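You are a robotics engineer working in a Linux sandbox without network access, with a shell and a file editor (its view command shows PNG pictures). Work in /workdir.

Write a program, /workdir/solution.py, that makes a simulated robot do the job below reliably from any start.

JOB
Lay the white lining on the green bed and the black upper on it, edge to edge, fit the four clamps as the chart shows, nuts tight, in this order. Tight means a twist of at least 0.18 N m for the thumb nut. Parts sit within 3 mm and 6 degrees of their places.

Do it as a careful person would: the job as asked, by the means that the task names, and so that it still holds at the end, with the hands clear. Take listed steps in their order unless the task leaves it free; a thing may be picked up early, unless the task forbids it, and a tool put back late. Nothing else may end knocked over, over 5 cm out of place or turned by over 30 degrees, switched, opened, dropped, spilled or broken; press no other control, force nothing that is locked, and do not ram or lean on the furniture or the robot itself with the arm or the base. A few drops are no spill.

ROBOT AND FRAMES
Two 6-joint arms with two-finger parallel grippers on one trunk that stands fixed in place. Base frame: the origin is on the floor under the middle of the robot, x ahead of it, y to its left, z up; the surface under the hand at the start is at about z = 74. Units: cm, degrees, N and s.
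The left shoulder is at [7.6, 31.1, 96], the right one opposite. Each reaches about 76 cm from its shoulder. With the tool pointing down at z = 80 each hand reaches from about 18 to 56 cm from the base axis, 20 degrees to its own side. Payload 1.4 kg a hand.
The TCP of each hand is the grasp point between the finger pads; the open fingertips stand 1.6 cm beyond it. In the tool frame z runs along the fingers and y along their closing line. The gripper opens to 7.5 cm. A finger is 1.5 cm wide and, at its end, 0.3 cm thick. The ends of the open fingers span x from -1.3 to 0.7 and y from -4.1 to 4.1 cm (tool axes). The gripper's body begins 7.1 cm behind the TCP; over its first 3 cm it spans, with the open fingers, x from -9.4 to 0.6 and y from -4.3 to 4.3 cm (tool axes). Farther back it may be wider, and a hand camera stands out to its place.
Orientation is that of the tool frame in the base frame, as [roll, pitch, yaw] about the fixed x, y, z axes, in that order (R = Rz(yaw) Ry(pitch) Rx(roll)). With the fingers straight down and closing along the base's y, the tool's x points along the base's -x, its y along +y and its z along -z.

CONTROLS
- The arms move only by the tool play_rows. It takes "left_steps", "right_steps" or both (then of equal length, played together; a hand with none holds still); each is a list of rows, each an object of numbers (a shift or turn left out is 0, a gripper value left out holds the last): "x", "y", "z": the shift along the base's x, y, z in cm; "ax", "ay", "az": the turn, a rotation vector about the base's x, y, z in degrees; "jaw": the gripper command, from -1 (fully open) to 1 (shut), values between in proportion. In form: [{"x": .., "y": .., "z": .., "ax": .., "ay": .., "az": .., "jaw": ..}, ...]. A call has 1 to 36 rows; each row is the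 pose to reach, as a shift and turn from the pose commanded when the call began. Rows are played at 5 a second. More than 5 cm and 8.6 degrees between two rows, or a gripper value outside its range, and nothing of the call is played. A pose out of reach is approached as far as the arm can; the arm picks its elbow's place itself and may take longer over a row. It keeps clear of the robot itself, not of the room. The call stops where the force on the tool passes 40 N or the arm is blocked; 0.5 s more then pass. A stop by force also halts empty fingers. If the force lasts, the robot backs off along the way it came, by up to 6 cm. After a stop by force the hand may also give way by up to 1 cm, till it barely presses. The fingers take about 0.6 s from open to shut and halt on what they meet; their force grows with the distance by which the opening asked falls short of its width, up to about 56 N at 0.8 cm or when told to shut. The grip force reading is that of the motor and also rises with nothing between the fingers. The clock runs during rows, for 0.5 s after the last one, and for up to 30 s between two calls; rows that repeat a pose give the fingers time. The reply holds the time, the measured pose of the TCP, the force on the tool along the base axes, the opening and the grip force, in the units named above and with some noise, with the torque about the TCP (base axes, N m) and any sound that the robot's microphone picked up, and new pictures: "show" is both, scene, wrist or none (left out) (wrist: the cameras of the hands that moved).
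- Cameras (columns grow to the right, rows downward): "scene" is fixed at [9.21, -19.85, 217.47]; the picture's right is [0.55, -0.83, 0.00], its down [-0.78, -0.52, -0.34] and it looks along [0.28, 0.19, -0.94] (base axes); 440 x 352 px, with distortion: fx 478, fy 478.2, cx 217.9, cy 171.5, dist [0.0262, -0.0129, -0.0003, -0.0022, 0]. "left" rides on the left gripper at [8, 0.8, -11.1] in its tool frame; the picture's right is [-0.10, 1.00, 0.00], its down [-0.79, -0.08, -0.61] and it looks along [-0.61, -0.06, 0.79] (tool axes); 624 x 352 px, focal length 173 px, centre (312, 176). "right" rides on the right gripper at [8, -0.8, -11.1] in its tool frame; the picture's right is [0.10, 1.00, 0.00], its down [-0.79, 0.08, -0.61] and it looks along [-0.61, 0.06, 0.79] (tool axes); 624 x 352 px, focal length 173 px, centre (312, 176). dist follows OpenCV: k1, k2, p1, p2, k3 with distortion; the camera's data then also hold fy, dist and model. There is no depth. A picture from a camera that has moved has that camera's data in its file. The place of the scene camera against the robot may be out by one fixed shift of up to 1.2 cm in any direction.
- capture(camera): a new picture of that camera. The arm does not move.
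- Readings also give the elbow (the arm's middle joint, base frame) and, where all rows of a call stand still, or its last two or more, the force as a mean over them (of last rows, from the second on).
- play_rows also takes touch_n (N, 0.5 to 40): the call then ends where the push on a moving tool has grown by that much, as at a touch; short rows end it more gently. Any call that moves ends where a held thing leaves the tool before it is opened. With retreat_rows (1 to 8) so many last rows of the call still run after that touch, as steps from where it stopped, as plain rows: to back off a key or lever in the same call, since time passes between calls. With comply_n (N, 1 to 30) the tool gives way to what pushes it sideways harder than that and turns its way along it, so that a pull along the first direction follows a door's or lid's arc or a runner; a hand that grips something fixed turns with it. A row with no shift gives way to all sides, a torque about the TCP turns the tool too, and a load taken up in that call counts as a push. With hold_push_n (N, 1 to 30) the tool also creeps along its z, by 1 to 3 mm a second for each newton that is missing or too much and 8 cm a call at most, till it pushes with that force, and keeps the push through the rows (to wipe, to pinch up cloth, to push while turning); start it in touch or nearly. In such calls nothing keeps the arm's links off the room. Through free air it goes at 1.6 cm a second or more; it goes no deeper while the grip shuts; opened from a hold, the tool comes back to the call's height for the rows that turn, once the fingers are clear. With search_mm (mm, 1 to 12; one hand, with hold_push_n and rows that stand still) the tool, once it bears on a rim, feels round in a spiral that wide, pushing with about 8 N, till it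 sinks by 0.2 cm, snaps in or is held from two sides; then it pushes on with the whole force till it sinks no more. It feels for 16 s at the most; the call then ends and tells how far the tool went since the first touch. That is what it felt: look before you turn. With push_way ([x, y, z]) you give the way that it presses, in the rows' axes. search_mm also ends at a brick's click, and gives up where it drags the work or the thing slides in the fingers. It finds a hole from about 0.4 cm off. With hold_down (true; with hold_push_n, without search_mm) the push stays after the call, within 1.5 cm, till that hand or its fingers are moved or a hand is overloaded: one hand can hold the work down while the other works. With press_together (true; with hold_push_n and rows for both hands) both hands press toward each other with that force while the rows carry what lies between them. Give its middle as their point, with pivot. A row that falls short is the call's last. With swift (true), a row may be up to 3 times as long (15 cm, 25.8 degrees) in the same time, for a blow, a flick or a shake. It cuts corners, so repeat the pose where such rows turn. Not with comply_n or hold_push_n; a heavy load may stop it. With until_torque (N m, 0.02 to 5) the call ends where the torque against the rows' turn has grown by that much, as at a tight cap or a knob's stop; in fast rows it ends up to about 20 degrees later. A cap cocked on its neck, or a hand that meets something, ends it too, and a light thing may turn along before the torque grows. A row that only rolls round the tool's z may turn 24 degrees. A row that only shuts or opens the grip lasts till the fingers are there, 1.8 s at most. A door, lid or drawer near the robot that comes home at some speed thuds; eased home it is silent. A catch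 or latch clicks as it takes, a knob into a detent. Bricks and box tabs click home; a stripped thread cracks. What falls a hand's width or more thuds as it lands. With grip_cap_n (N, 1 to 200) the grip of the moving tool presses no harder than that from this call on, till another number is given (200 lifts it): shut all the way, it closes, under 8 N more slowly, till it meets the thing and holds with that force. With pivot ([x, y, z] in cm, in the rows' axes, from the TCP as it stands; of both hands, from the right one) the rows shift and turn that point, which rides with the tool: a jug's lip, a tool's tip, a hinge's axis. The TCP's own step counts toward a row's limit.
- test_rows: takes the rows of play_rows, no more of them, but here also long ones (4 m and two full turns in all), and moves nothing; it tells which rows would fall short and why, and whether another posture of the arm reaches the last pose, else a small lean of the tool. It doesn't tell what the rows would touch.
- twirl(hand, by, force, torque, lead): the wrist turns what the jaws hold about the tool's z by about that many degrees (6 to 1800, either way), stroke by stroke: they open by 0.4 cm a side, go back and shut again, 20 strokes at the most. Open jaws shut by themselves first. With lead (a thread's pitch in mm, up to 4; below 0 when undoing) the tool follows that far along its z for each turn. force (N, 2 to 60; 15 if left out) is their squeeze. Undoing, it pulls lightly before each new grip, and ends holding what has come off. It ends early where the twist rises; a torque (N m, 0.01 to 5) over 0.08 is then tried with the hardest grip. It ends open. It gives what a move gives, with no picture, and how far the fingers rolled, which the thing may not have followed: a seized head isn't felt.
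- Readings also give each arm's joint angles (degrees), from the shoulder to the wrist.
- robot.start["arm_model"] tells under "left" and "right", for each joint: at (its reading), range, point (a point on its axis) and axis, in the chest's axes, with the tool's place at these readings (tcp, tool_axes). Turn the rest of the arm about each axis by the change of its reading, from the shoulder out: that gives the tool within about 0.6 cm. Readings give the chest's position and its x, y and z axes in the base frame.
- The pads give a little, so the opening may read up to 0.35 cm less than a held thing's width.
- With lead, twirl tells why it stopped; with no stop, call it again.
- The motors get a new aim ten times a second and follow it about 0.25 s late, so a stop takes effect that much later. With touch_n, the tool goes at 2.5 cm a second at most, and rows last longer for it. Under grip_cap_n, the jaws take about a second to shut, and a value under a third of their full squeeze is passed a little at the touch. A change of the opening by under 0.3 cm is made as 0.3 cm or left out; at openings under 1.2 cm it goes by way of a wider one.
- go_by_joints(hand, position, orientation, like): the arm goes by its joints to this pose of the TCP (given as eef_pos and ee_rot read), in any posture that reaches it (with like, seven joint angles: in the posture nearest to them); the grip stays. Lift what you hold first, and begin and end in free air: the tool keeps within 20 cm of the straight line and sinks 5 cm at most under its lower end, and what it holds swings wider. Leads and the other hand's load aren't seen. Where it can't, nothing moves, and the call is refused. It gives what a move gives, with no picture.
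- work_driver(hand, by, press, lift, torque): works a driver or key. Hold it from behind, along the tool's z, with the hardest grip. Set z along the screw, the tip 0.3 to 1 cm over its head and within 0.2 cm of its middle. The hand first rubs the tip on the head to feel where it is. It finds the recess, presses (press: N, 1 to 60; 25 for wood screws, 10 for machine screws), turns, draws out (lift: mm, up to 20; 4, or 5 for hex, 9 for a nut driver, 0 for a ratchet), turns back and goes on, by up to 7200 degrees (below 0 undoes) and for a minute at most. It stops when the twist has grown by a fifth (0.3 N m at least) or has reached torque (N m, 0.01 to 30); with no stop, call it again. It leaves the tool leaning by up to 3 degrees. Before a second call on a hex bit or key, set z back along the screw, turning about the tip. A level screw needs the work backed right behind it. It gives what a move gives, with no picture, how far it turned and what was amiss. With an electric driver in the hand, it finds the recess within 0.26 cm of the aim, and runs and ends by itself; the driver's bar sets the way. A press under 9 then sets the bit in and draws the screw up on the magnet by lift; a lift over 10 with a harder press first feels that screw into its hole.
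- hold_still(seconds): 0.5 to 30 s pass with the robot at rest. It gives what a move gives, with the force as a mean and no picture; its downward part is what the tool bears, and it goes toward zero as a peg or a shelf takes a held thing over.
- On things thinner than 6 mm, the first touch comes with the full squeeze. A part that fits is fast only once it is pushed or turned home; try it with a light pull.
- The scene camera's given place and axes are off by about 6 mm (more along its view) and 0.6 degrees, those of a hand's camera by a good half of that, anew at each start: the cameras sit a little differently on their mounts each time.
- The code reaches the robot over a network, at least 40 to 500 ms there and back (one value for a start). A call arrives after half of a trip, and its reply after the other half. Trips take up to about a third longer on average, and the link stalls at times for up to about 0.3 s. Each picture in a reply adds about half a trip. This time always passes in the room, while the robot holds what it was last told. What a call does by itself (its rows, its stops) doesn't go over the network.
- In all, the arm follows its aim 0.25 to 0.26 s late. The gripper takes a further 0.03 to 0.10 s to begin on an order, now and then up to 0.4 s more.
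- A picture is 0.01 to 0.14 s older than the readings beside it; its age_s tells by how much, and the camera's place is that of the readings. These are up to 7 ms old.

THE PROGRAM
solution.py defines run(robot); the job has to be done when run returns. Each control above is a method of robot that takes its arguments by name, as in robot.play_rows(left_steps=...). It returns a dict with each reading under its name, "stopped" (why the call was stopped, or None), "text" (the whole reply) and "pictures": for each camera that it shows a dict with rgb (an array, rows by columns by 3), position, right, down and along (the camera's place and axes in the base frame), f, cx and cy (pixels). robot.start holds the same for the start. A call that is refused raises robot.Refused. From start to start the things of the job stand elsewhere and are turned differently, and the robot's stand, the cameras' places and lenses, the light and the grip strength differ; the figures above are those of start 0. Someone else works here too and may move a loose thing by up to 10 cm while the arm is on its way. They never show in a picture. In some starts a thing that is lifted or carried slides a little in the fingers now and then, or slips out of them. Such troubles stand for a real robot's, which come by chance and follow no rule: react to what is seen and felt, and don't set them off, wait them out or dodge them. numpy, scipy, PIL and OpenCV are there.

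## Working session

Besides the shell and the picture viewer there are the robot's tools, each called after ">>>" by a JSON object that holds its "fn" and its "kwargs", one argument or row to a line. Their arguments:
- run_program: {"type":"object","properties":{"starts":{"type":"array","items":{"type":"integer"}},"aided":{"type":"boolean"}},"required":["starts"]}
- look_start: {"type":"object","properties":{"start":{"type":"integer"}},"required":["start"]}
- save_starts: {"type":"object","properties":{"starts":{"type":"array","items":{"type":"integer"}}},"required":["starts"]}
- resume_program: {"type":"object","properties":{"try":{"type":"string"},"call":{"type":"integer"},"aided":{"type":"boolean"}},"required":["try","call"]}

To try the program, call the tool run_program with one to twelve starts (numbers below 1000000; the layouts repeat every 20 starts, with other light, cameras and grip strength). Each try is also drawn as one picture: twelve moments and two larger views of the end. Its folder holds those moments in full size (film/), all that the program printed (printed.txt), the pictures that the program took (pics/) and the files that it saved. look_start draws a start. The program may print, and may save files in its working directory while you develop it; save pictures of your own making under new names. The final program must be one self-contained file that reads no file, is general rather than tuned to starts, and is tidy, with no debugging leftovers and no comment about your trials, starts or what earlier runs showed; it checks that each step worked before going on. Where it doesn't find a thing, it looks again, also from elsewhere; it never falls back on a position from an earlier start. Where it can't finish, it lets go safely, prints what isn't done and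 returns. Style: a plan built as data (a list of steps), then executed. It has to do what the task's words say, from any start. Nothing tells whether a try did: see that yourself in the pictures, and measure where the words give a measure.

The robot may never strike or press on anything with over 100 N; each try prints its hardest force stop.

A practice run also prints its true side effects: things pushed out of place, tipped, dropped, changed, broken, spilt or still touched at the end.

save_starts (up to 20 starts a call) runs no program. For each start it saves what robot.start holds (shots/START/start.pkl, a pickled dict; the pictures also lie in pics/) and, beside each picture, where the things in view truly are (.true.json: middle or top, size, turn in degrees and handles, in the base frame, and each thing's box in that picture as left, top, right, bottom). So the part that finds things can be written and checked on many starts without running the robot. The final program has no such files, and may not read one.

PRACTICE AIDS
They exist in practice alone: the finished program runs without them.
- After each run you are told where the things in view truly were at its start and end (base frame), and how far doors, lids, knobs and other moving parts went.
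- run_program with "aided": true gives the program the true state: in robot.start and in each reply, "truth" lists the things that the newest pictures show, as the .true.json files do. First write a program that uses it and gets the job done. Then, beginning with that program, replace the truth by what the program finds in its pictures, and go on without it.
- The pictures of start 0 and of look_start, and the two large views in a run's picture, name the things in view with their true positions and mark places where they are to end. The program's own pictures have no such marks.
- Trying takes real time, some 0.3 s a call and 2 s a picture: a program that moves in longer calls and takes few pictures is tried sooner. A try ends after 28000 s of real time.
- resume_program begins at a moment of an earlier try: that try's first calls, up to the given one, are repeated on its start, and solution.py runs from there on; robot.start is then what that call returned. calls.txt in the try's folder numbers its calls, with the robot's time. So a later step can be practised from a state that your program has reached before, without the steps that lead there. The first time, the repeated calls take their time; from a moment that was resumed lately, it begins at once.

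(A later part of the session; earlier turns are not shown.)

```bash
cd /workdir && cat src/30_vision.py src/32_parts.py
```

```text
# ---------------------------------------------------------------- pictures

def hand_solids(gap):
    """Convex point sets in the tool frame that make up the hand as its camera sees it."""
    finger = np.vstack([FINGER, [(-5.5, 0, -5.3), (0.7, 0, -5.3), (0.7, 2.6, -6.6)]])
    finger = finger + [0, gap / 2, 0]
    body = [(x, y, z) for x in (-9, 0.9) for y in (-5.0, 5.0) for z in (-5.9, -12)]
    return [finger, finger * [1, -1, 1], np.array(body)]


class View:
    """A hand camera's picture, with the camera's pose as far as it is known."""

    def __init__(self, picture, camera, covariance, mount, gap):
        self.rgb = picture["rgb"].astype(np.float32)
        self.focal = picture["f"]
        self.centre = np.array([picture["cx"], picture["cy"]], float)
        self.camera, self.covariance, self.mount, self.gap = camera, covariance, mount, gap
        red, green, blue = cv2.split(self.rgb)
        warm = (red + green) / 2 - blue
        self.channels = {
            "green": green - (red + blue) / 2,
            "dark": -(red + green + blue) / 3,
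            "warm": warm,
            "steel": cv2.GaussianBlur(warm, (0, 0), 0.7),
            "red": red - (green + blue) / 2,
            "brass": np.minimum(red, green) - blue,
            "pale": red,
        }
        self.hidden = np.zeros(red.shape, np.uint8)
        for solid in hand_solids(gap):
            self.hide(solid, mount)

    @property
    def tool(self):
        return self.camera @ inverse(self.mount)

    def hide(self, solid, camera=None, border=3):
        """Leaves the part of the picture that a convex solid covers out of all searches."""
        pixels, depth = self.project(solid, camera)
        if depth.min() > 0.3:
            hull = cv2.convexHull(np.round(np.clip(pixels, -4000, 4000)).astype(np.int32))
            cv2.fillConvexPoly(self.hidden, hull, 1)
            cv2.polylines(self.hidden, [hull], True, 1, 2 * border)

    def project(self, points, camera=None):
        local = apply(inverse(self.camera if camera is None else camera), points)
        depth = local[..., 2:]
        return local[..., :2] / np.maximum(depth, 0.05) * self.focal + self.centre, depth[..., 0]

    def on_plane(self, pixels, z):
        """Where the rays through these pixels meet a level plane; nan where they don't."""
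        flat = (np.asarray(pixels, float) - self.centre) / self.focal
        rays = np.concatenate([flat, np.ones(flat.shape[:-1] + (1,))], -1) @ self.camera[:3, :3].T
        reach = (z - self.camera[2, 3]) / np.where(rays[..., 2:] < -0.05, rays[..., 2:], np.nan)
        return self.camera[:3, 3] + rays * reach

    def shows(self, pixels, masked=True):
        height, width = self.hidden.shape
        inside = ((pixels > 3) & (pixels < [width - 4, height - 4])).all(-1)
        if not masked:
            return inside
        index = np.clip(np.round(pixels), 0, [width - 1, height - 1]).astype(int)
        return inside & (self.hidden[index[..., 1], index[..., 0]] == 0)

    @staticmethod
    def sample(image, pixels):
        if not pixels.size:
            return np.zeros(pixels.shape[:-1] + image.shape[2:])
        grid = np.ascontiguousarray(pixels, np.float32).reshape(len(pixels), -1, 2)
        values = cv2.remap(image, grid, None, cv2.INTER_LINEAR, borderMode=cv2.BORDER_REPLICATE)
        return values.reshape(pixels.shape[:-1] + image.shape[2:])

    def edges(self, channel, pixels, normals, reach):
        """Along each outward normal, where the channel falls most steeply, and how steeply."""
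        runs = np.arange(-reach - 2, reach + 2.01, 0.5)
        across = np.column_stack([-normals[:, 1], normals[:, 0]])
        profile = sum(self.sample(self.channels[channel], (pixels + k * across)[:, None]
                                  + runs[None, :, None] * normals[:, None]) for k in (-1, 0, 1))
        fall = ndimage.gaussian_filter1d(profile / 3, 1.6, axis=1, order=1) * -2
        best = fall[:, 4:-4].argmax(1) + 4
        before, peak, after = (fall[np.arange(len(best)), best + k] for k in (-1, 0, 1))
        fine = 0.5 * (before - after) / np.minimum(before - 2 * peak + after, -1e-6)
        offsets = runs[best] + 0.5 * np.clip(fine, -1, 1)
        return offsets, np.where((peak >= before) & (peak >= after), peak, 0)

    def tint(self, channel):
        """A colour channel as a share of the brightness, so that shadows count for little."""
        if channel == "dark":
            return -np.log(12 - self.channels["dark"]) / 2
        return self.channels[channel] / (12 - self.channels["dark"])


LEAST_FALL = {"green": 3.0, "dark": 7.0, "warm": 2.5, "steel": 1.2, "red": 4.0, "brass": 4.0,
              "pale": 7.0}
EDGE_NOISE = 0.6


class Body:
    """A rigid thing whose outline is sought in a picture.

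    Its outline is a function of the eye's position in the body's frame that gives points and
    tangents, running counterclockwise round the thing as the eye sees it. The spread says how
    far its pose may be off, by a step in world axes; without one it is fixed.
    """

    def __init__(self, frame, outline, channel, spread=None, masked=True, check=None):
        self.frame = self.expected = frame
        self.outline, self.channel, self.masked, self.check = outline, channel, masked, check
        self.spread = None if spread is None else np.maximum(spread, 1e-5)
        self.in_view = self.matched = 0

    def measure(self, view, reach):
        """Finds the outline's edges near where they are expected."""
        self.points, tangents = self.outline(apply(inverse(self.frame), view.camera[:3, 3]))
        world = apply(self.frame, self.points)
        pixels, depth = view.project(world)
        ahead = view.project(apply(self.frame, self.points + 0.02 * tangents))[0] - pixels
        self.normals = unit(np.column_stack([-ahead[:, 1], ahead[:, 0]]))
        self.visible = (depth > 3) & view.shows(pixels, self.masked)
        pixels = np.where(self.visible[:, None], pixels, 0)
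        offsets, fall = view.edges(self.channel, pixels, self.normals, reach)
        self.found = pixels + offsets[:, None] * self.normals
        self.good = (self.visible & (fall > LEAST_FALL[self.channel])
                     & view.shows(self.found, self.masked))
        if self.check:
            self.good &= self.check(view, self.found, self.normals)

    def linearise(self, view):
        """Each edge's miss in pixels, with its slopes by the camera's step and by the body's."""
        world = apply(self.frame, self.points[self.good])
        pixels, depth = view.project(world)
        normals = self.normals[self.good]
        misses = ((self.found[self.good] - pixels) * normals).sum(1)
        inward = -((pixels - view.centre) * normals).sum(1)
        slopes = np.column_stack([normals * view.focal, inward]) / depth[:, None]
        slopes = slopes @ view.camera[:3, :3].T
        by_camera = -np.hstack([slopes, cross(world - view.camera[:3, 3], slopes)])
        by_body = np.hstack([slopes, cross(world - self.frame[:3, 3], slopes)])
        self.in_view, self.matched = self.visible.sum(), (np.abs(misses) < 1.0).sum()
        return misses, by_camera, by_body

    @property
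    def match(self):
        return self.matched / max(self.in_view, 1)


def fit(view, bodies, reaches, move_camera=True):
    """Moves the camera and the loose bodies till their outlines lie on the picture's edges.

    Returns what the picture alone says of the camera: a pose and its information matrix.
    """
    loose = [body for body in bodies if body.spread is not None]
    size = 6 + 6 * len(loose)
    expected = view.camera
    prior = np.linalg.inv(view.covariance) if move_camera else 1e10 * np.eye(6)
    for reach in reaches:
        for body in bodies:
            body.measure(view, reach)
        for _ in range(3):
            normal, pull = np.zeros((size, size)), np.zeros(size)
            for body in bodies:
                misses, by_camera, by_body = body.linearise(view)
                slopes = np.zeros((len(misses), size))
                slopes[:, :6] = by_camera
                if body in loose:
                    own = slice(6 + 6 * loose.index(body), 12 + 6 * loose.index(body))
                    slopes[:, own] = by_body
                    normal[own, own] += np.diag(body.spread ** -2.0)
                    pull[own] += difference(body.expected, body.frame) / body.spread ** 2
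                scale = max(0.5, reach / 4)
                weights = 1 / (1 + (misses / scale) ** 2) / max(EDGE_NOISE, scale) ** 2
                normal += slopes.T @ (slopes * weights[:, None])
                pull += slopes.T @ (misses * weights)
            seen = (normal.copy(), pull.copy(), view.camera)
            normal[:6, :6] += prior
            pull[:6] += prior @ difference(expected, view.camera)
            step = np.linalg.solve(normal, pull)
            view.camera = nudged(view.camera, step[:6])
            for k, body in enumerate(loose):
                body.frame = nudged(body.frame, step[6 + 6 * k:12 + 6 * k])
    if move_camera:
        view.covariance = np.linalg.inv(normal)[:6, :6]
    normal, pull, camera = seen
    share = normal[:6, 6:] @ np.linalg.inv(normal[6:, 6:])
    information = normal[:6, :6] - share @ normal[6:, :6]
    damping = np.diag([1.0] * 3 + [400.0] * 3)
    step = np.linalg.solve(information + damping, pull[:6] - share @ pull[6:])
    return nudged(camera, step), information


def flat_outline(polygon, spacing, wall=0.0, where=None):
    """The top of a flat thing, or the part of it where a test holds.

    On its near side it shows its wall, which is that high; with None that side is left out.
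    """
    points, tangents = (at_height(part, 0) for part in along_edges(polygon, spacing, 0.6))
    if where:
        points, tangents = points[where(points)], tangents[where(points)]

    def outline(eye):
        far = cross(points - eye, tangents)[:, 2] > 0
        if wall is None:
            return points[far], tangents[far]
        return points - np.outer(~far, wall * UP), tangents
    return outline


def finger_outline(gap):
    points, tangents = [], []
    for first, count in ((0, 16), (1, 4), (3, 8), (4, 12)):
        side = FINGER[first + 1] - FINGER[first]
        points += [FINGER[first] + side * k for k in np.linspace(0.15, 0.88, count)]
        tangents += [-unit(side)] * count
    points = np.array(points) + [0, gap / 2, 0]
    mirror = np.array([1, -1, 1])
    both = np.vstack([points, points * mirror]), np.vstack([tangents, tangents * -mirror])
    return lambda eye: both


BED_OUTLINE = flat_outline(BED, 0.6)
PLATE_OUTLINE = flat_outline(PLATE, 1.2, wall=None)


def green_beside(way):
    """A test that keeps the edges with a broad green inside (way -1) or outside (way 1)."""
    def check(view, pixels, normals):
        beside = pixels[:, None] + way * np.array([[1.5], [3.0]]) * normals[:, None]
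        return (view.sample(view.tint("green"), beside) > 0.17).all(1)
    return check


def flat_spread(shift, yaw):
    return np.array([shift, shift, 0.01, 0, 0, yaw])


def find_flat(view, image, polygon, z, middle, reach, yaws=np.arange(0, 360, 10) * DEG):
    """Where, within reach of the middle, a flat shape stands out best as bright in the image.

    The image is laid out on the plane, and the shape's inside is compared with a band round it.
    Gives the place, or None if nothing stands out.
    """
    cell, half = 0.5, 32
    runs = np.arange(-int(reach / cell) - half, int(reach / cell) + half + 1) * cell
    grid = np.stack(np.meshgrid(middle[0] + runs, middle[1] + runs), -1)
    pixels, depth = view.project(np.dstack([grid, np.full(grid.shape[:2], z)]))
    seen = (view.shows(pixels) & (depth > 3)).astype(np.float32)
    values = view.sample(image, pixels)
    layers = cv2.merge([seen, seen * values, seen * values ** 2])
    best = (1.0, None)
    for yaw in yaws:
        corners = polygon @ turn([0, 0, yaw])[:2, :2].T / cell + half
        shape = cv2.fillPoly(np.zeros((2 * half + 1,) * 2, np.float32),
                             [np.round(corners * 16).astype(np.int32)], 1, shift=4)
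        share, means, variance = 1, [], 0.02 ** 2
        for area in (shape - cv2.erode(shape, np.ones((9, 9))),
                     cv2.dilate(shape, np.ones((7, 7))) - shape):
            sums = cv2.filter2D(layers, -1, area / area.sum())[half:-half, half:-half]
            count = np.maximum(sums[..., 0], 1e-3)
            means.append(sums[..., 1] / count)
            variance = variance + np.maximum(sums[..., 2] / count - means[-1] ** 2, 0)
            share = np.minimum(share, count)
        score = (means[0] - means[1]) / np.sqrt(variance) * np.clip(2.5 * share - 0.5, 0, 1)
        if score.max() > best[0]:
            where = np.unravel_index(score.argmax(), score.shape)
            best = (score.max(), np.r_[grid[half:-half, half:-half][where], yaw])
    find_flat.score = best[0]
    return best[1]


def solid_outline(solids, spacing=0.25):
    """The silhouette of convex solids that together make one thing."""
    def outline(eye):
        toward = unit(eye - solids[0].mean(0))
        first = unit(cross(np.array([0.31, 0.57, 0.02]), toward))
        plane = np.column_stack([first, cross(toward, first)])

        def seen(points):
            return 100 * (points - eye) @ plane / ((eye - points) @ toward)[:, None]
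        rims = [solid[cv2.convexHull(seen(solid).astype(np.float32), returnPoints=False)[:, 0]]
                for solid in solids]
        found = []
        for rim in rims:
            sides = np.roll(rim, -1, 0) - rim
            counts = np.maximum(np.linalg.norm(sides, axis=1) / spacing, 1).astype(int)
            shares = np.concatenate([(np.arange(count) + 0.5) / count for count in counts])
            sides = np.repeat(sides, counts, 0)
            points = np.repeat(rim, counts, 0) + sides * shares[:, None]
            free = np.ones(len(points), bool)
            for other in rims:
                if other is not rim:
                    free &= depth_inside(seen(other), seen(points)) < (-0.02 if found else 0.02)
            found.append(np.hstack([points, unit(sides)])[free])
        return np.hsplit(np.vstack(found), 2)
    return outline


def colour_mask(view, kind):
    red, green, blue = cv2.split(cv2.GaussianBlur(view.rgb, (0, 0), 0.7))
    if kind is CLAMP:
        return (red > 1.55 * green + 6) & (green - blue < 0.16 * red) & (blue < 1.3 * green + 6)
    return (green > 1.3 * blue + 6) & (red > 1.03 * green) & (red < 1.7 * green)


class Patch:
    """A window on the pixels of one colour, for comparing them with a part's silhouette."""

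    def __init__(self, view, kind, mask, low, high):
        self.view, self.kind = view, kind
        self.low = np.maximum(low, 0).astype(int)
        window = np.s_[self.low[1]:int(max(high[1], 1)), self.low[0]:int(max(high[0], 1))]
        self.free = view.hidden[window] == 0
        self.mask = mask[window] & self.free

    def compare(self, frame):
        """How well a part in this pose fits, and the shift in pixels to the colour near it."""
        shape = np.zeros(self.mask.shape, np.uint8)
        for solid in self.kind.solids:
            pixels = self.view.project(apply(frame, solid))[0] - self.low
            cv2.fillConvexPoly(shape, cv2.convexHull(np.round(pixels * 16).astype(np.int32)), 1,
                               shift=4)
        whole = shape.sum()
        size = 2 * int(0.3 * np.sqrt(whole)) + 3
        near = self.mask & (cv2.dilate(shape, np.ones((size, size), np.uint8)) > 0)
        shape = (shape > 0) & self.free
        if not near.any() or shape.sum() < 0.3 * whole:
            return 0.0, np.zeros(2)
        shift = np.argwhere(near).mean(0) - np.argwhere(shape).mean(0)
        return (near & shape).sum() / (near | shape).sum(), shift[::-1]

    def settle(self, frame):
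        """Slides a standing part onto the colour near it."""
        for _ in range(3):
            middle = apply(frame, [0, 0, self.kind.height / 2])
            pixel = self.view.project(middle)[0] + self.compare(frame)[1]
            frame = shifted(frame, np.nan_to_num(self.view.on_plane(pixel, middle[2]) - middle))
        return self.compare(frame)[0], frame


def hole_darkness(view, kind, frame):
    """How much darker than the top round them the part's holes look, 0 to 1; None if unseen."""
    darkness = []
    for hole in kind.holes:
        middle, ring = (view.project(apply(frame, hole + at_height(circle(radius, 8), 0)))[0]
                        for radius in (0.12, 0.7))
        if view.shows(middle).all():
            inner, outer = (view.sample(view.rgb, pixels)[:, 0] for pixels in (middle, ring))
            darkness.append(1 - inner.min() / max(np.median(outer), 1))
    return min(darkness, default=None)


class Part:
    """A clamp or a nut where one picture shows it, with the measures of how sure that is."""

    def __init__(self, view, kind, frame, spread, reaches=(3, 2, 2)):
        body = Body(frame, solid_outline(kind.solids), kind.channel, spread)
        fit(view, [body], reaches, move_camera=False)
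        self.kind, self.frame = kind, body.frame
        self.match = body.matched / max(body.in_view, 0.4 * len(body.points))
        self.holes = hole_darkness(view, kind, self.frame)
        self.distance = np.linalg.norm(self.position - view.camera[:3, 3])

    @property
    def position(self):
        return self.frame[:3, 3]

    @property
    def score(self):
        return self.match + np.clip(self.holes or 0, 0, 0.4)

    @property
    def sure(self):
        return self.match > 0.7 and (self.holes or 0) > 0.2


def find_parts(view, kind, floor):
    """The parts of this kind that stand upright in the picture; floor gives a place's height."""
    mask = colour_mask(view, kind)
    count, labels, boxes, middles = cv2.connectedComponentsWithStats(
        (mask & (view.hidden == 0)).astype(np.uint8))
    parts = []
    for label in np.flatnonzero(boxes[1:, 4] > 25) + 1:
        middle = view.on_plane(middles[label], TABLE_Z + kind.height / 2)
        if not np.linalg.norm(middle - view.camera[:3, 3]) < 60:
            continue
        pixels = view.project(apply(pose(middle), kind.corners))[0]
        usual = cv2.contourArea(cv2.convexHull(pixels.astype(np.float32)))
        if not 0.3 * usual < boxes[label, 4] < 4 * usual:
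            continue
        seeds = [middles[label]]
        if boxes[label, 4] > 1.3 * usual:
            sizes, ways = np.linalg.eigh(np.cov(np.argwhere(labels == label)[:, ::-1].T))
            seeds += [seeds[0] + side * np.sqrt(sizes[1]) * ways[:, 1] for side in (1, -1)]
        border = np.sqrt(usual)
        patch = Patch(view, kind, mask, boxes[label, :2] - border,
                      boxes[label, :2] + boxes[label, 2:4] + border)
        z = floor(middle)
        for seed in np.nan_to_num(view.on_plane(np.array(seeds), z + kind.height / 2)):
            yaws = np.arange(0, 180, 20) * DEG if kind is CLAMP else [0]
            overlap, frame = max((patch.settle(flat_pose([*seed[:2], yaw], z)) for yaw in yaws),
                                 key=lambda found: found[0])
            if overlap > 0.5:
                turns = (0, np.pi) if kind is CLAMP else (0,)
                parts += [Part(view, kind, patch.settle(frame @ flat_pose([0, 0, angle], 0))[1],
                               flat_spread(1.0, 0.3 * (kind is CLAMP)),
                               (max(border // 7, 3), 3, 2, 2))
                          for angle in turns]
    best = []
    for part in sorted(parts, key=lambda part: -part.score):
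        if part.match > 0.55 and all(
                np.linalg.norm(part.position - other.position) > 2.2 for other in best):
            best.append(part)
    return best


def find_chart(views, pallet):
    """The chart's frame, from its cream foot and sides against the table; None if unseen."""
    foot = [(np.array([0, y, 0]), CHART_FACE, np.array([-1, 0, 0])) for y in np.arange(-20, 21, 2)]
    sides = [(run * CHART_FACE + [0, side * CHART_HALF_WIDTH, 0], np.array([0, -side, 0]),
              np.array([0, side, 0])) for side in (1, -1) for run in np.arange(1, 7)]
    edge, inward, outward = map(np.array, zip(*foot, *sides))
    pairs = np.vstack([edge + 0.9 * inward, edge + 0.9 * outward])
    grid = np.mgrid[12:36:0.5, -30:30:0.7].reshape(2, -1).T
    places = apply(pallet, at_height(grid, TABLE_Z))
    best = (0.35, None)
    for yaw in place_of(pallet)[2] + np.arange(-24, 25, 2) * DEG:
        points = places[:, None] + pairs @ turn([0, 0, yaw]).T
        contrast = 0
        for view in views:
            pixels, depth = view.project(points)
            warmth = np.where(view.shows(pixels) & (depth > 3),
                              view.sample(view.channels["steel"], pixels), np.nan)
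            inner, outer = np.hsplit(warmth, 2)
            contrast += np.nan_to_num(np.clip((inner - outer) / 25, -1, 1)).mean(1) / len(views)
        if contrast.max() > best[0]:
            best = (contrast.max(), pose(places[contrast.argmax()], turn([0, 0, yaw])))
    return best[1]
```

```bash
cd /workdir && cat src/40_motion.py src/50_bench.py src/60_cloth.py
```

```text
# ---------------------------------------------------------------- motion

MOST_ROWS = 36
WRIST, LEVEL_WRIST = [3, 4, 5], [0, 3, 5]


class Trouble(Exception):
    """A step can't be carried out."""


def jaw_for(gap):
    return float(np.clip(1 - 2 * gap / FULL_GAP, -1, 1))


def row_to(aim, start, gap):
    step = difference(aim, start) / np.r_[1, 1, 1, DEG, DEG, DEG]
    row = dict(zip(("x", "y", "z", "ax", "ay", "az"), map(float, step)))
    return row if gap is None else dict(row, jaw=jaw_for(gap))


def between(first, last, stride, swing=7 * DEG):
    """Poses on the straight way from first (left out) to last."""
    step = difference(last, first)
    count = int(np.ceil(max(np.linalg.norm(step[:3]) / stride,
                            np.linalg.norm(step[3:]) / swing, 1)))
    return [nudged(first, step * (k + 1) / count) for k in range(count)]


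class Rig:
    """Both arms, moved in true poses."""

    def __init__(self, robot):
        self.robot = robot
        self.arms = {side: Arm(robot.start, side) for side in SIDES}
        self.reply = robot.start

    def read(self, reply, disturbed=()):
        self.reply = reply
        for arm in self.arms.values():
            if arm in disturbed:
                arm.lose_aim(reply)
            else:
                arm.read(reply)

    def play(self, tracks, gap=None, hold=0, show="none", **options):
        """Plays for each arm a list of aims, as its motors read them. True if all were reached."""
        length = max(len(aims) for aims in tracks.values()) + hold
        tracks = {arm: aims + aims[-1:] * (length - len(aims)) for arm, aims in tracks.items()}
        for first in range(0, length, MOST_ROWS):
            for arm, aims in tracks.items():
                options[arm.side + "_steps"] = [
                    row_to(aim, arm.aim, gap) for aim in aims[first:first + MOST_ROWS]]
                arm.aim = aims[:first + MOST_ROWS][-1]
            last = first + MOST_ROWS >= length
            reply = self.robot.play_rows(show=show if last else "none", **options)
            short = bool(reply["stopped"]) or "out of reach" in reply["text"]
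            self.read(reply, tracks if short else ())
            if short:
                return False
            if "hold_push_n" in options:
                for arm in tracks:
                    arm.follow_push(options["hold_push_n"])
        return True

    def route(self, arm, goals, stride, swift=False):
        """Aims that lead through the goals on straight lines, each ahead by its joints' lag.

        Also gives how far each joint runs after its last reversal.
        """
        joints, lag, last = arm.joints, arm.lag, arm.tool
        aims, runs = [arm.aim], np.zeros(6)
        for goal in goals:
            for tool in between(last, goal, stride, (22 if swift else 7) * DEG):
                ahead, reached = arm.solve(tool, joints)
                if not reached or arm.margin(ahead) < DEG:
                    raise Trouble("the %s arm can't reach %s" % (arm.side, tool[:3, 3].round()))
                step = ahead - joints
                runs = np.where(runs * step > 0, runs + step, step)
                wanted = np.sign(step) * arm.friction(ahead)
                stuck = (np.abs(runs) < 0.6 * DEG) & (lag * wanted > wanted ** 2)
                share = np.clip(np.abs(runs) / (0.12 * DEG), 0, 1) * ~stuck
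                lag = lag + share * (wanted - lag)
                joints = ahead
                aim = arm.chain(joints + lag)[0]
                aims += between(aims[-1], aim, 4.9, (25 if swift else 8.4) * DEG)
            last = goal
        return aims[1:], runs

    def go_both(self, goals, stride=3.5, pressing=False, hold=1, **options):
        routes = {arm: self.route(arm, poses, stride, options.get("swift", False))
                  for arm, poses in goals.items()}
        arrived = self.play({arm: aims for arm, (aims, _) in routes.items()}, hold=hold, **options)
        if arrived and not pressing:
            for arm, (_, runs) in routes.items():
                arm.infer_aim(runs)
        return arrived

    def go(self, arm, *goals, **options):
        return self.go_both({arm: goals}, **options)

    def trim(self, arm, goal, held=np.eye(4), joints=WRIST, within=0.07, tries=5, **options):
        """Sets a frame on the hand over its goal with three light joints; the rest stay stuck."""
        for attempt in range(tries + 1):
            tool, points, axes = arm.true_chain(arm.joints, arm.play)
            frame = tool @ held
            miss = difference(goal, frame)[[0, 1, 5]]
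            if np.hypot(*miss[:2]) < within and abs(miss[2]) < within / 9:
                return True
            if attempt == tries:
                return False
            slopes = np.hstack([cross(axes, frame[:3, 3] - points), axes])[:, [0, 1, 5]]
            step = np.zeros(6)
            step[joints] = np.linalg.solve(slopes[joints].T, miss)
            step *= np.linalg.norm(slopes * [1, 1, 9], axis=1) * np.abs(step) > 0.6 * within
            way = np.sign(step)
            slack = np.maximum(arm.friction(arm.joints) - way * arm.lag, 0)
            aim = arm.chain(arm.joints + arm.lag + step + way * slack)[0]
            self.play({arm: between(arm.aim, aim, 0.6)}, **options)

    def stay(self, arm, **options):
        return self.play({arm: [arm.aim]}, **options)

    def open_slowly(self, arm, gap, rows):
        steps = [{"jaw": jaw_for(part)} for part in np.linspace(arm.gap, gap, rows + 1)[1:]]
        self.read(self.robot.play_rows(**{arm.side + "_steps": steps}))

    def view(self, arm):
        picture = self.reply["pictures"].get(arm.side)
        if picture is None:
            picture = self.robot.capture(camera=arm.side)["pictures"][arm.side]
        return View(picture, *arm.expected_camera(), arm.true_mount, arm.gap)

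    def see_fingers(self, arm, view):
        """Learns from the fingers in this view where the camera sits on the hand."""
        world = view.camera, view.covariance
        view.camera, view.covariance = arm.true_mount, arm.covariance[MOUNT, MOUNT]
        fingers = Body(np.eye(4), finger_outline(arm.gap), "dark", masked=False)
        mount, information = fit(view, [fingers], (3, 2.5) if arm.finger_sightings else (12, 8, 4, 2.5))
        view.camera, view.covariance = world
        if fingers.match > 0.7:
            floor = np.diag([0.04 ** 2] * 3 + [(0.3 * DEG) ** 2] * 3)
            weight = information @ np.linalg.inv(np.eye(6) + floor @ information)
            arm.finger_sightings.append((mount, weight))
            arm.calibrate()


# ---------------------------------------------------------------- the bench

# Places of the hand from the middle of its own shoulder line: x, y outward, z, yaw outward, pitch.
LOOKOUTS = [(30, 19, 96, 0, 0), (36, 19, 100, -30, 10), (28, 24, 100, -50, 15),
            (38, 30, 100, 30, 15)]
PARK = (27, 45, 96, 0, 0)
# The same in the pallet's frame.
PALLET_VIEWS = [(0, 10, 90, -10, 0), (-3, 8, 84, -80, 0), (3, 11, 82, -110, 0),
                (-4, -4, 84, -120, 15), (-9, 7, 82, -40, 0), (-6, -3, 83, 45, 15)]


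def stance(arm, x, y, z, yaw, pitch):
    return tool_pose([x, arm.sign * y, z], arm.sign * yaw * DEG, pitch * DEG)


class Bench:
    """What is known of the things on the table, and the looks and ways that rest on it."""

    def __init__(self, rig):
        self.rig = rig
        self.arms = list(rig.arms.values())
        self.pallet = self.chart = None
        self.bare_spots = []
        self.laid = []
        self.loose = []
        self.fitted = []
        self.held = {}

    def seat(self, index, z):
        return self.pallet @ flat_pose(SEATS[index], z)

    def floor(self, point):
        """The height of what a part stands on at this place."""
        local = apply(inverse(self.pallet), point)
        return PLATE_Z if depth_inside(PLATE, [local])[0] > 0 else TABLE_Z

    def obstacles(self, apart_from=None):
        """The convex things on the table, each as its corners."""
        solids = [apply(part.frame, part.kind.corners) for part in self.loose
                  if part is not apart_from]
        solids += [apply(self.seat(index, PLATE_Z), CLAMP.corners)
                   for kind, index in self.fitted if kind is CLAMP]
        if self.chart is not None:
            solids.append(apply(self.chart, CHART))
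        if self.pallet is not None:
            solids += [apply(self.pallet, prism(polygon, TABLE_Z - 1, top)) for polygon, top in
                       ((PLATE, PLATE_Z), (BRACKETS, PLATE_Z), (BED, BED_Z + 0.9))]
            for index in range(len(SEATS)):
                nut = (NUT, index) in self.fitted
                solids += [apply(self.seat(index, PLATE_Z), prism(polygon, 0, top))
                           for polygon, top in ((circle(1.3 if nut else 0.3, 8), 3.0 if nut else 2.3),
                                                (circle(0.3, 8) - [PIN_BEHIND_STUD, 0], 1.7))]
        return solids

    def clearance(self, frames, points, apart_from=None):
        """For each frame, how near these points of it come to anything; 3 or more counts as 3."""
        world = points @ frames[:, :3, :3].transpose(0, 2, 1) + frames[:, None, :3, 3]
        gaps = np.minimum(world[..., 2] - TABLE_Z, 3.0)
        for solid in self.obstacles(apart_from):
            near = ((world > solid.min(0) - 3) & (world < solid.max(0) + 3)).all(-1)
            if near.any():
                faces = spatial.ConvexHull(solid).equations
                outside = (world[near] @ faces[:, :3].T + faces[:, 3]).max(1)
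                gaps[near] = np.minimum(gaps[near], outside)
        return gaps.min(1)

    def way(self, arm, goal):
        """Poses that lead to the goal through free air, by joints, drawn back where needed."""
        def drawn_back(tool):
            shoulder = arm.points[0] * [1, 1, 0]
            outward = (tool[:3, 3] - shoulder) * [1, 1, 0]
            position = shoulder + outward * np.clip(arm.radius(tool[:3, 3]), 26, 38) / arm.radius(
                tool[:3, 3]) + UP * max(tool[2, 3], 84)
            return arm.eased(tool_pose(position, yaw_of(tool)))

        start, points = arm.tool, hand_points(arm.gap)
        if arm in self.held:
            kind, held = self.held[arm]
            points = np.vstack([points, apply(held, kind.corners)])
        needed = min(1.5, self.clearance(np.array([start, goal]), points).min() - 0.3)
        for stops in ([], [shifted(start, 2 * UP), shifted(goal, 2 * UP)], [drawn_back(goal)],
                      [drawn_back(start)], [drawn_back(start), drawn_back(goal)]):
            joints = np.vstack([arm.joints, arm.postures(np.array(stops + [goal]))])
            if not (arm.margin(joints[1:]) > DEG).all():
                continue
            poses = [arm.true_chain(between_joints)[0] for first, last in zip(joints, joints[1:])
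                     for between_joints in np.linspace(
                         first, last, 2 + int(np.abs(last - first).max() / (7 * DEG)))[1:]]
            poses[-1] = goal
            close_set = [tool for first, last in zip([start] + poses, poses)
                         for tool in between(first, last, 1.0)]
            if self.clearance(np.array(close_set), points).min() > needed:
                return poses
        raise Trouble("the %s arm finds no free way to %s" % (arm.side, goal[:3, 3].round()))

    def travel(self, arm, goal, **options):
        """Takes one hand to a goal, with the other out of its way."""
        goals = {arm: goal}
        for other in self.arms:
            park = stance(other, *PARK)
            if other is not arm and np.linalg.norm(difference(park, other.tool)[:3]) > 8:
                self.travel_both({other: park})
        self.travel_both(goals, **options)

    def travel_both(self, goals, **options):
        for _ in range(3):
            if self.rig.go_both({arm: self.way(arm, goal) for arm, goal in goals.items()},
                                stride=4.5, **options):
                return
        raise Trouble("a hand is stopped on its way: %s" % self.rig.reply["stopped"])

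    def landmarks(self, covered):
        return [Body(self.pallet @ pose(BED_Z * UP), BED_OUTLINE, "green",
                     check=green_beside(-1) if covered else None),
                Body(self.pallet @ pose(PLATE_Z * UP), PLATE_OUTLINE, "steel")]

    def look(self, arm, view=None, covered=False, pressing=False):
        """A view from where the hand is. What it shows of the pallet calibrates a free arm."""
        view = view or self.rig.view(arm)
        if self.chart is not None:
            view.hide(apply(self.chart, CHART))
        if pressing:
            view.covariance = view.covariance + np.diag([0.15 ** 2] * 3 + [(0.4 * DEG) ** 2] * 3)
        marks = self.landmarks(covered or bool(self.laid))
        expected = view.camera, view.covariance
        if len(arm.sightings) < 3:
            fit(view, marks[:1], (10, 6, 4))
            view.covariance = expected[1]
        seen, information = fit(view, marks, (4, 3, 2.5))
        matched = sum(mark.matched for mark in marks)
        if matched <= max(15, 0.6 * sum(mark.good.sum() for mark in marks)):
            view.camera, view.covariance = expected
        elif not pressing:
            arm.sightings.append((arm.joints, arm.play, seen, information))
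            arm.calibrate()
        return view

    def sight_bed(self, arm):
        """The view from here and the bed's pose in it, by the arm's own readings; or None."""
        self.rig.see_fingers(arm, self.rig.view(arm))
        view = self.rig.view(arm)
        place = find_flat(view, view.tint("green"), BED, BED_Z, view.tool[:2, 3], 40)
        if place is not None:
            bed = Body(flat_pose(place, BED_Z), BED_OUTLINE, "green",
                       np.r_[3, 3, 2, 5 * DEG, 5 * DEG, 10 * DEG])
            fit(view, [bed], (12, 8, 5, 3), move_camera=False)
            if bed.match > 0.7 and bed.matched > 50:
                return view, bed.frame

    def find_pallet(self):
        """Finds the pallet with both hands. From then on all poses are as the pallet has them."""
        for lookout in LOOKOUTS:
            self.travel_both({arm: stance(arm, *lookout) for arm in self.arms},
                             gap=FULL_GAP, show="wrist")
            sights = {arm: self.sight_bed(arm) for arm in self.arms}
            if all(sights.values()):
                break
        else:
            raise Trouble("the pallet isn't in sight")
        first, second = (bed for _, bed in sights.values())
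        self.pallet = flat_pose(place_of(nudged(first, difference(second, first) / 2)), 0)
        for arm, (view, bed) in sights.items():
            view.camera = self.pallet @ pose(BED_Z * UP) @ inverse(bed) @ view.camera
            self.look(arm, view)

    def calibrate(self, arm):
        """Looks at the bare pallet from postures like those of the work to come."""
        for view in PALLET_VIEWS:
            goal = arm.eased(self.pallet @ stance(arm, *view))
            self.travel(arm, goal, gap=FULL_GAP, show="wrist")
            if len(arm.finger_sightings) < 4:
                self.rig.see_fingers(arm, self.rig.view(arm))
            self.look(arm)
        if len(arm.sightings) < 4:
            raise Trouble("the %s hand doesn't see the pallet clearly" % arm.side)

    def overlook(self, attempt=0):
        """A view of the far half of the table from each hand; other attempts look from elsewhere."""
        aside, yaw = [(25, 0), (32, 15), (18, -15)][attempt % 3]
        self.travel_both({arm: arm.eased(shifted(stance(arm, 42, aside, 97, yaw, 25),
                                                 [0, self.pallet[1, 3], 0]))
                          for arm in self.arms}, gap=FULL_GAP, show="wrist")
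        return [self.look(arm) for arm in self.arms]

    def find_chart(self):
        for attempt in range(3):
            self.chart = find_chart(self.overlook(attempt), self.pallet)
            if self.chart is not None:
                return
        raise Trouble("the chart isn't in sight")


# ---------------------------------------------------------------- the cloths

PINCH_GAP = 4.0
PINCH_PUSH = 6.0
SMOOTHING_PUSH = 5.0
FINGERTIPS = pose([0.3, 0, TIP])
HEEL_X = CLOTH[:, 0].max()


def fit_cloth(view, cloth, frame, on_bed, where=None):
    """The cloth's pose near this one, from its edges; None if they aren't there."""
    outline = flat_outline(CLOTH, 0.4, cloth.thickness, where)
    check = green_beside(1) if on_bed and cloth is LINING else None
    best = None
    for start in [(0, 0), *1.5 * circle(1, 6)]:
        body = Body(frame @ pose([*start, cloth.thickness]), outline,
                    cloth.on_bed if on_bed else cloth.on_table, flat_spread(3, 0.2), check=check)
        fit(view, [body], (10, 7, 4, 2.5), move_camera=False)
        if best is None or body.matched > best.matched:
            best = body
        if best.match > 0.8:
            break
    if best.matched > 25 and (check or best.match > 0.55):
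        return flat_pose(place_of(best.frame), frame[2, 3])


def cloth_miss(frame, goal):
    """How far the cloth's outline lies from where it would at the goal, at the most."""
    outline = at_height(CLOTH, 0)
    return np.linalg.norm((apply(frame, outline) - apply(goal, outline))[:, :2], axis=1).max()


class Layer:
    """Lays a cloth on the bed. Pinched across the toe it hangs flat, and goes down heel first."""

    def __init__(self, bench, cloth):
        self.bench, self.rig, self.cloth = bench, bench.rig, cloth
        self.goal = bench.pallet @ pose(UP * (BED_Z + sum(c.thickness for c, _ in bench.laid)))
        self.arm = self.yaw = self.pinch_x = None

    def hand(self, frame, x, z, tilt=0.0):
        """The tool with its fingertips over the middle line of a cloth, swung toward the heel."""
        tips = nudged(tool_pose([x, 0, z], self.yaw), [0, 0, 0, 0, -tilt * DEG, 0])
        return frame @ tips @ pose([0, 0, -TIP])

    def seek(self, view, middle, reach):
        view.hide(apply(self.bench.pallet, prism(PLATE, TABLE_Z, BED_Z)))
        place = find_flat(view, view.tint(self.cloth.on_table), CLOTH, TABLE_Z, middle, reach)
        if place is not None:
            return fit_cloth(view, self.cloth, flat_pose(place, TABLE_Z), False)

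    def find(self):
        """Finds the cloth on the table."""
        for lookout in LOOKOUTS:
            self.bench.travel_both({arm: stance(arm, *lookout) for arm in self.bench.arms},
                                   gap=FULL_GAP, show="wrist")
            for arm in self.bench.arms:
                frame = self.seek(self.bench.look(arm), [38, arm.sign * 30], 30)
                if frame is not None:
                    return frame
        raise Trouble("the %s isn't in sight" % self.cloth.name)

    def choose_pinch(self, frame):
        """Sets the arm, the way that it faces and the place of the pinch, as near the toe as may be."""
        for self.pinch_x in np.arange(-7.0, -3.9, 0.25):
            for self.arm in sorted(self.bench.arms, key=lambda arm: arm.radius(frame[:3, 3])):
                for self.yaw in np.array([-90, 90]) * DEG * self.arm.sign:
                    poses = [self.hand(place, self.pinch_x, z)
                             for place, z in ((frame, 0), (frame, 3), (self.goal, 6))]
                    if self.arm.reaches(np.array(poses[:2]), PINCH_GAP).all():
                        return
        raise Trouble("the %s is out of reach" % self.cloth.name)

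    def approach(self):
        """Brings a hand over the cloth's toe; gives the cloth's pose as it is seen from there."""
        frame = self.find()
        for _ in range(5):
            self.choose_pinch(frame)
            self.bench.travel(self.arm, self.hand(frame, self.pinch_x + 2, 6),
                              gap=PINCH_GAP, show="wrist")
            view = self.bench.look(self.arm)
            seen = fit_cloth(view, self.cloth, frame, False)
            if seen is not None and cloth_miss(seen, frame) < 2:
                self.choose_pinch(seen)
                return seen
            frame = self.seek(view, frame[:2, 3], 14)
            if frame is None:
                frame = self.find()
        raise Trouble("the %s doesn't keep its place" % self.cloth.name)

    @property
    def holds(self):
        return 0.1 < self.arm.gap < 1.5

    def pinch(self, frame, push):
        """Pinches up a fold across the toe, and peels the cloth off till it hangs."""
        arm, x = self.arm, self.pinch_x
        self.rig.go(arm, self.hand(frame, x, 3), self.hand(frame, x, 0.6), gap=PINCH_GAP)
        self.rig.trim(arm, self.hand(frame, x, 0.6), within=0.12, tries=2)
        self.rig.stay(arm, hold=7, hold_push_n=push)
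        self.rig.stay(arm, hold=2, hold_push_n=push, gap=0)
        self.rig.go(arm, self.hand(frame, x, 2))
        if self.holds:
            self.rig.go(arm, self.hand(frame, x + 5, 10, 20), self.over(frame, 2.5))
        return self.holds

    @property
    def fold_x(self):
        return self.pinch_x + PINCH_GAP / 2

    def over(self, frame, height):
        """The tool where the hanging cloth's heel is this high over its place."""
        return self.arm.eased(self.hand(frame, HEEL_X - 0.3, HEEL_X - self.fold_x + height, 35))

    def draw_down(self, frame):
        """Sets the heel down and draws the cloth over the bed; gives the pose of its heel half."""
        x, length = self.fold_x, HEEL_X - self.fold_x
        self.rig.go(self.arm, self.over(frame, 1.2), hold=3)
        self.rig.go(self.arm, self.over(frame, -1.0), *(
            self.arm.eased(self.hand(frame, *stage)) for stage in (
                (6, length - 4, 32), (1.5, length - 5.5, 30), (x + 0.8, 2, 20), (x - 0.2, 1, 15))),
            stride=1.2, show="wrist")
        view = self.bench.look(self.arm, covered=True)
        return fit_cloth(view, self.cloth, self.goal, True, lambda points: points[:, 0] > x + 4)

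    def lift_again(self, frame):
        x, length = self.fold_x, HEEL_X - self.fold_x
        self.rig.go(self.arm, self.hand(frame, x + 2, 4, 25),
                    self.arm.eased(self.hand(frame, 5, length - 4, 32)), self.over(frame, 0),
                    stride=2.5)

    def let_go(self):
        self.rig.stay(self.arm, hold=3, gap=1.5)
        self.rig.go(self.arm, shifted(self.arm.tool, 3 * UP), shifted(self.arm.tool, [2, 0, 8]),
                    stride=1.0)

    def inspect(self):
        """The pose of the cloth on the bed, seen from above; None if it doesn't lie there."""
        self.bench.travel(self.arm, self.arm.eased(self.bench.pallet @ stance(self.arm, 1, 1, 86, -15, 0)),
                          gap=FULL_GAP, show="wrist")
        return fit_cloth(self.bench.look(self.arm, covered=True), self.cloth, self.goal, True)

    def press(self, frame, x, gap):
        """Presses the fingertips on the laid cloth, one on each side of its middle line."""
        arm = self.arm
        for pitch in np.arange(0, 41, 5) * DEG:
            tool = frame @ tool_pose([x, 0, self.cloth.thickness], 0, pitch) @ inverse(FINGERTIPS)
            if arm.reaches(np.array([shifted(tool, z * UP) for z in (-2, 3)]), FULL_GAP).all():
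                break
        self.bench.travel(arm, shifted(tool, 3 * UP), gap=gap)
        self.rig.go(arm, shifted(tool, 0.8 * UP))
        self.rig.trim(arm, tool, within=0.15, tries=2)
        self.rig.go(arm, shifted(tool, -arm.give(SMOOTHING_PUSH) * UP), stride=0.6, pressing=True)

    def lift_off(self):
        tool = self.arm.tool
        self.rig.go(self.arm, shifted(tool, 0.1 * UP), shifted(tool, 0.6 * UP),
                    shifted(tool, 3 * UP), stride=1.0)

    def smooth(self, frame):
        """Strokes out the ridge that the pinch leaves along the toe."""
        self.press(frame, -6, 4.5)
        self.rig.open_slowly(self.arm, FULL_GAP, 7)
        self.lift_off()

    def slide(self, frame, goal):
        """Slides the cloth under the fingertips, watching it, till it lies at the goal."""
        self.press(frame, 2, FULL_GAP)
        for _ in range(6):
            frame = fit_cloth(self.bench.look(self.arm, covered=True, pressing=True),
                              self.cloth, frame, True)
            if frame is None or cloth_miss(frame, goal) < 0.1:
                break
            tips = self.arm.tool @ FINGERTIPS
            self.rig.trim(self.arm, goal @ inverse(frame) @ tips, FINGERTIPS, LEVEL_WRIST,
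                          within=0.05, tries=3)
        self.lift_off()
```

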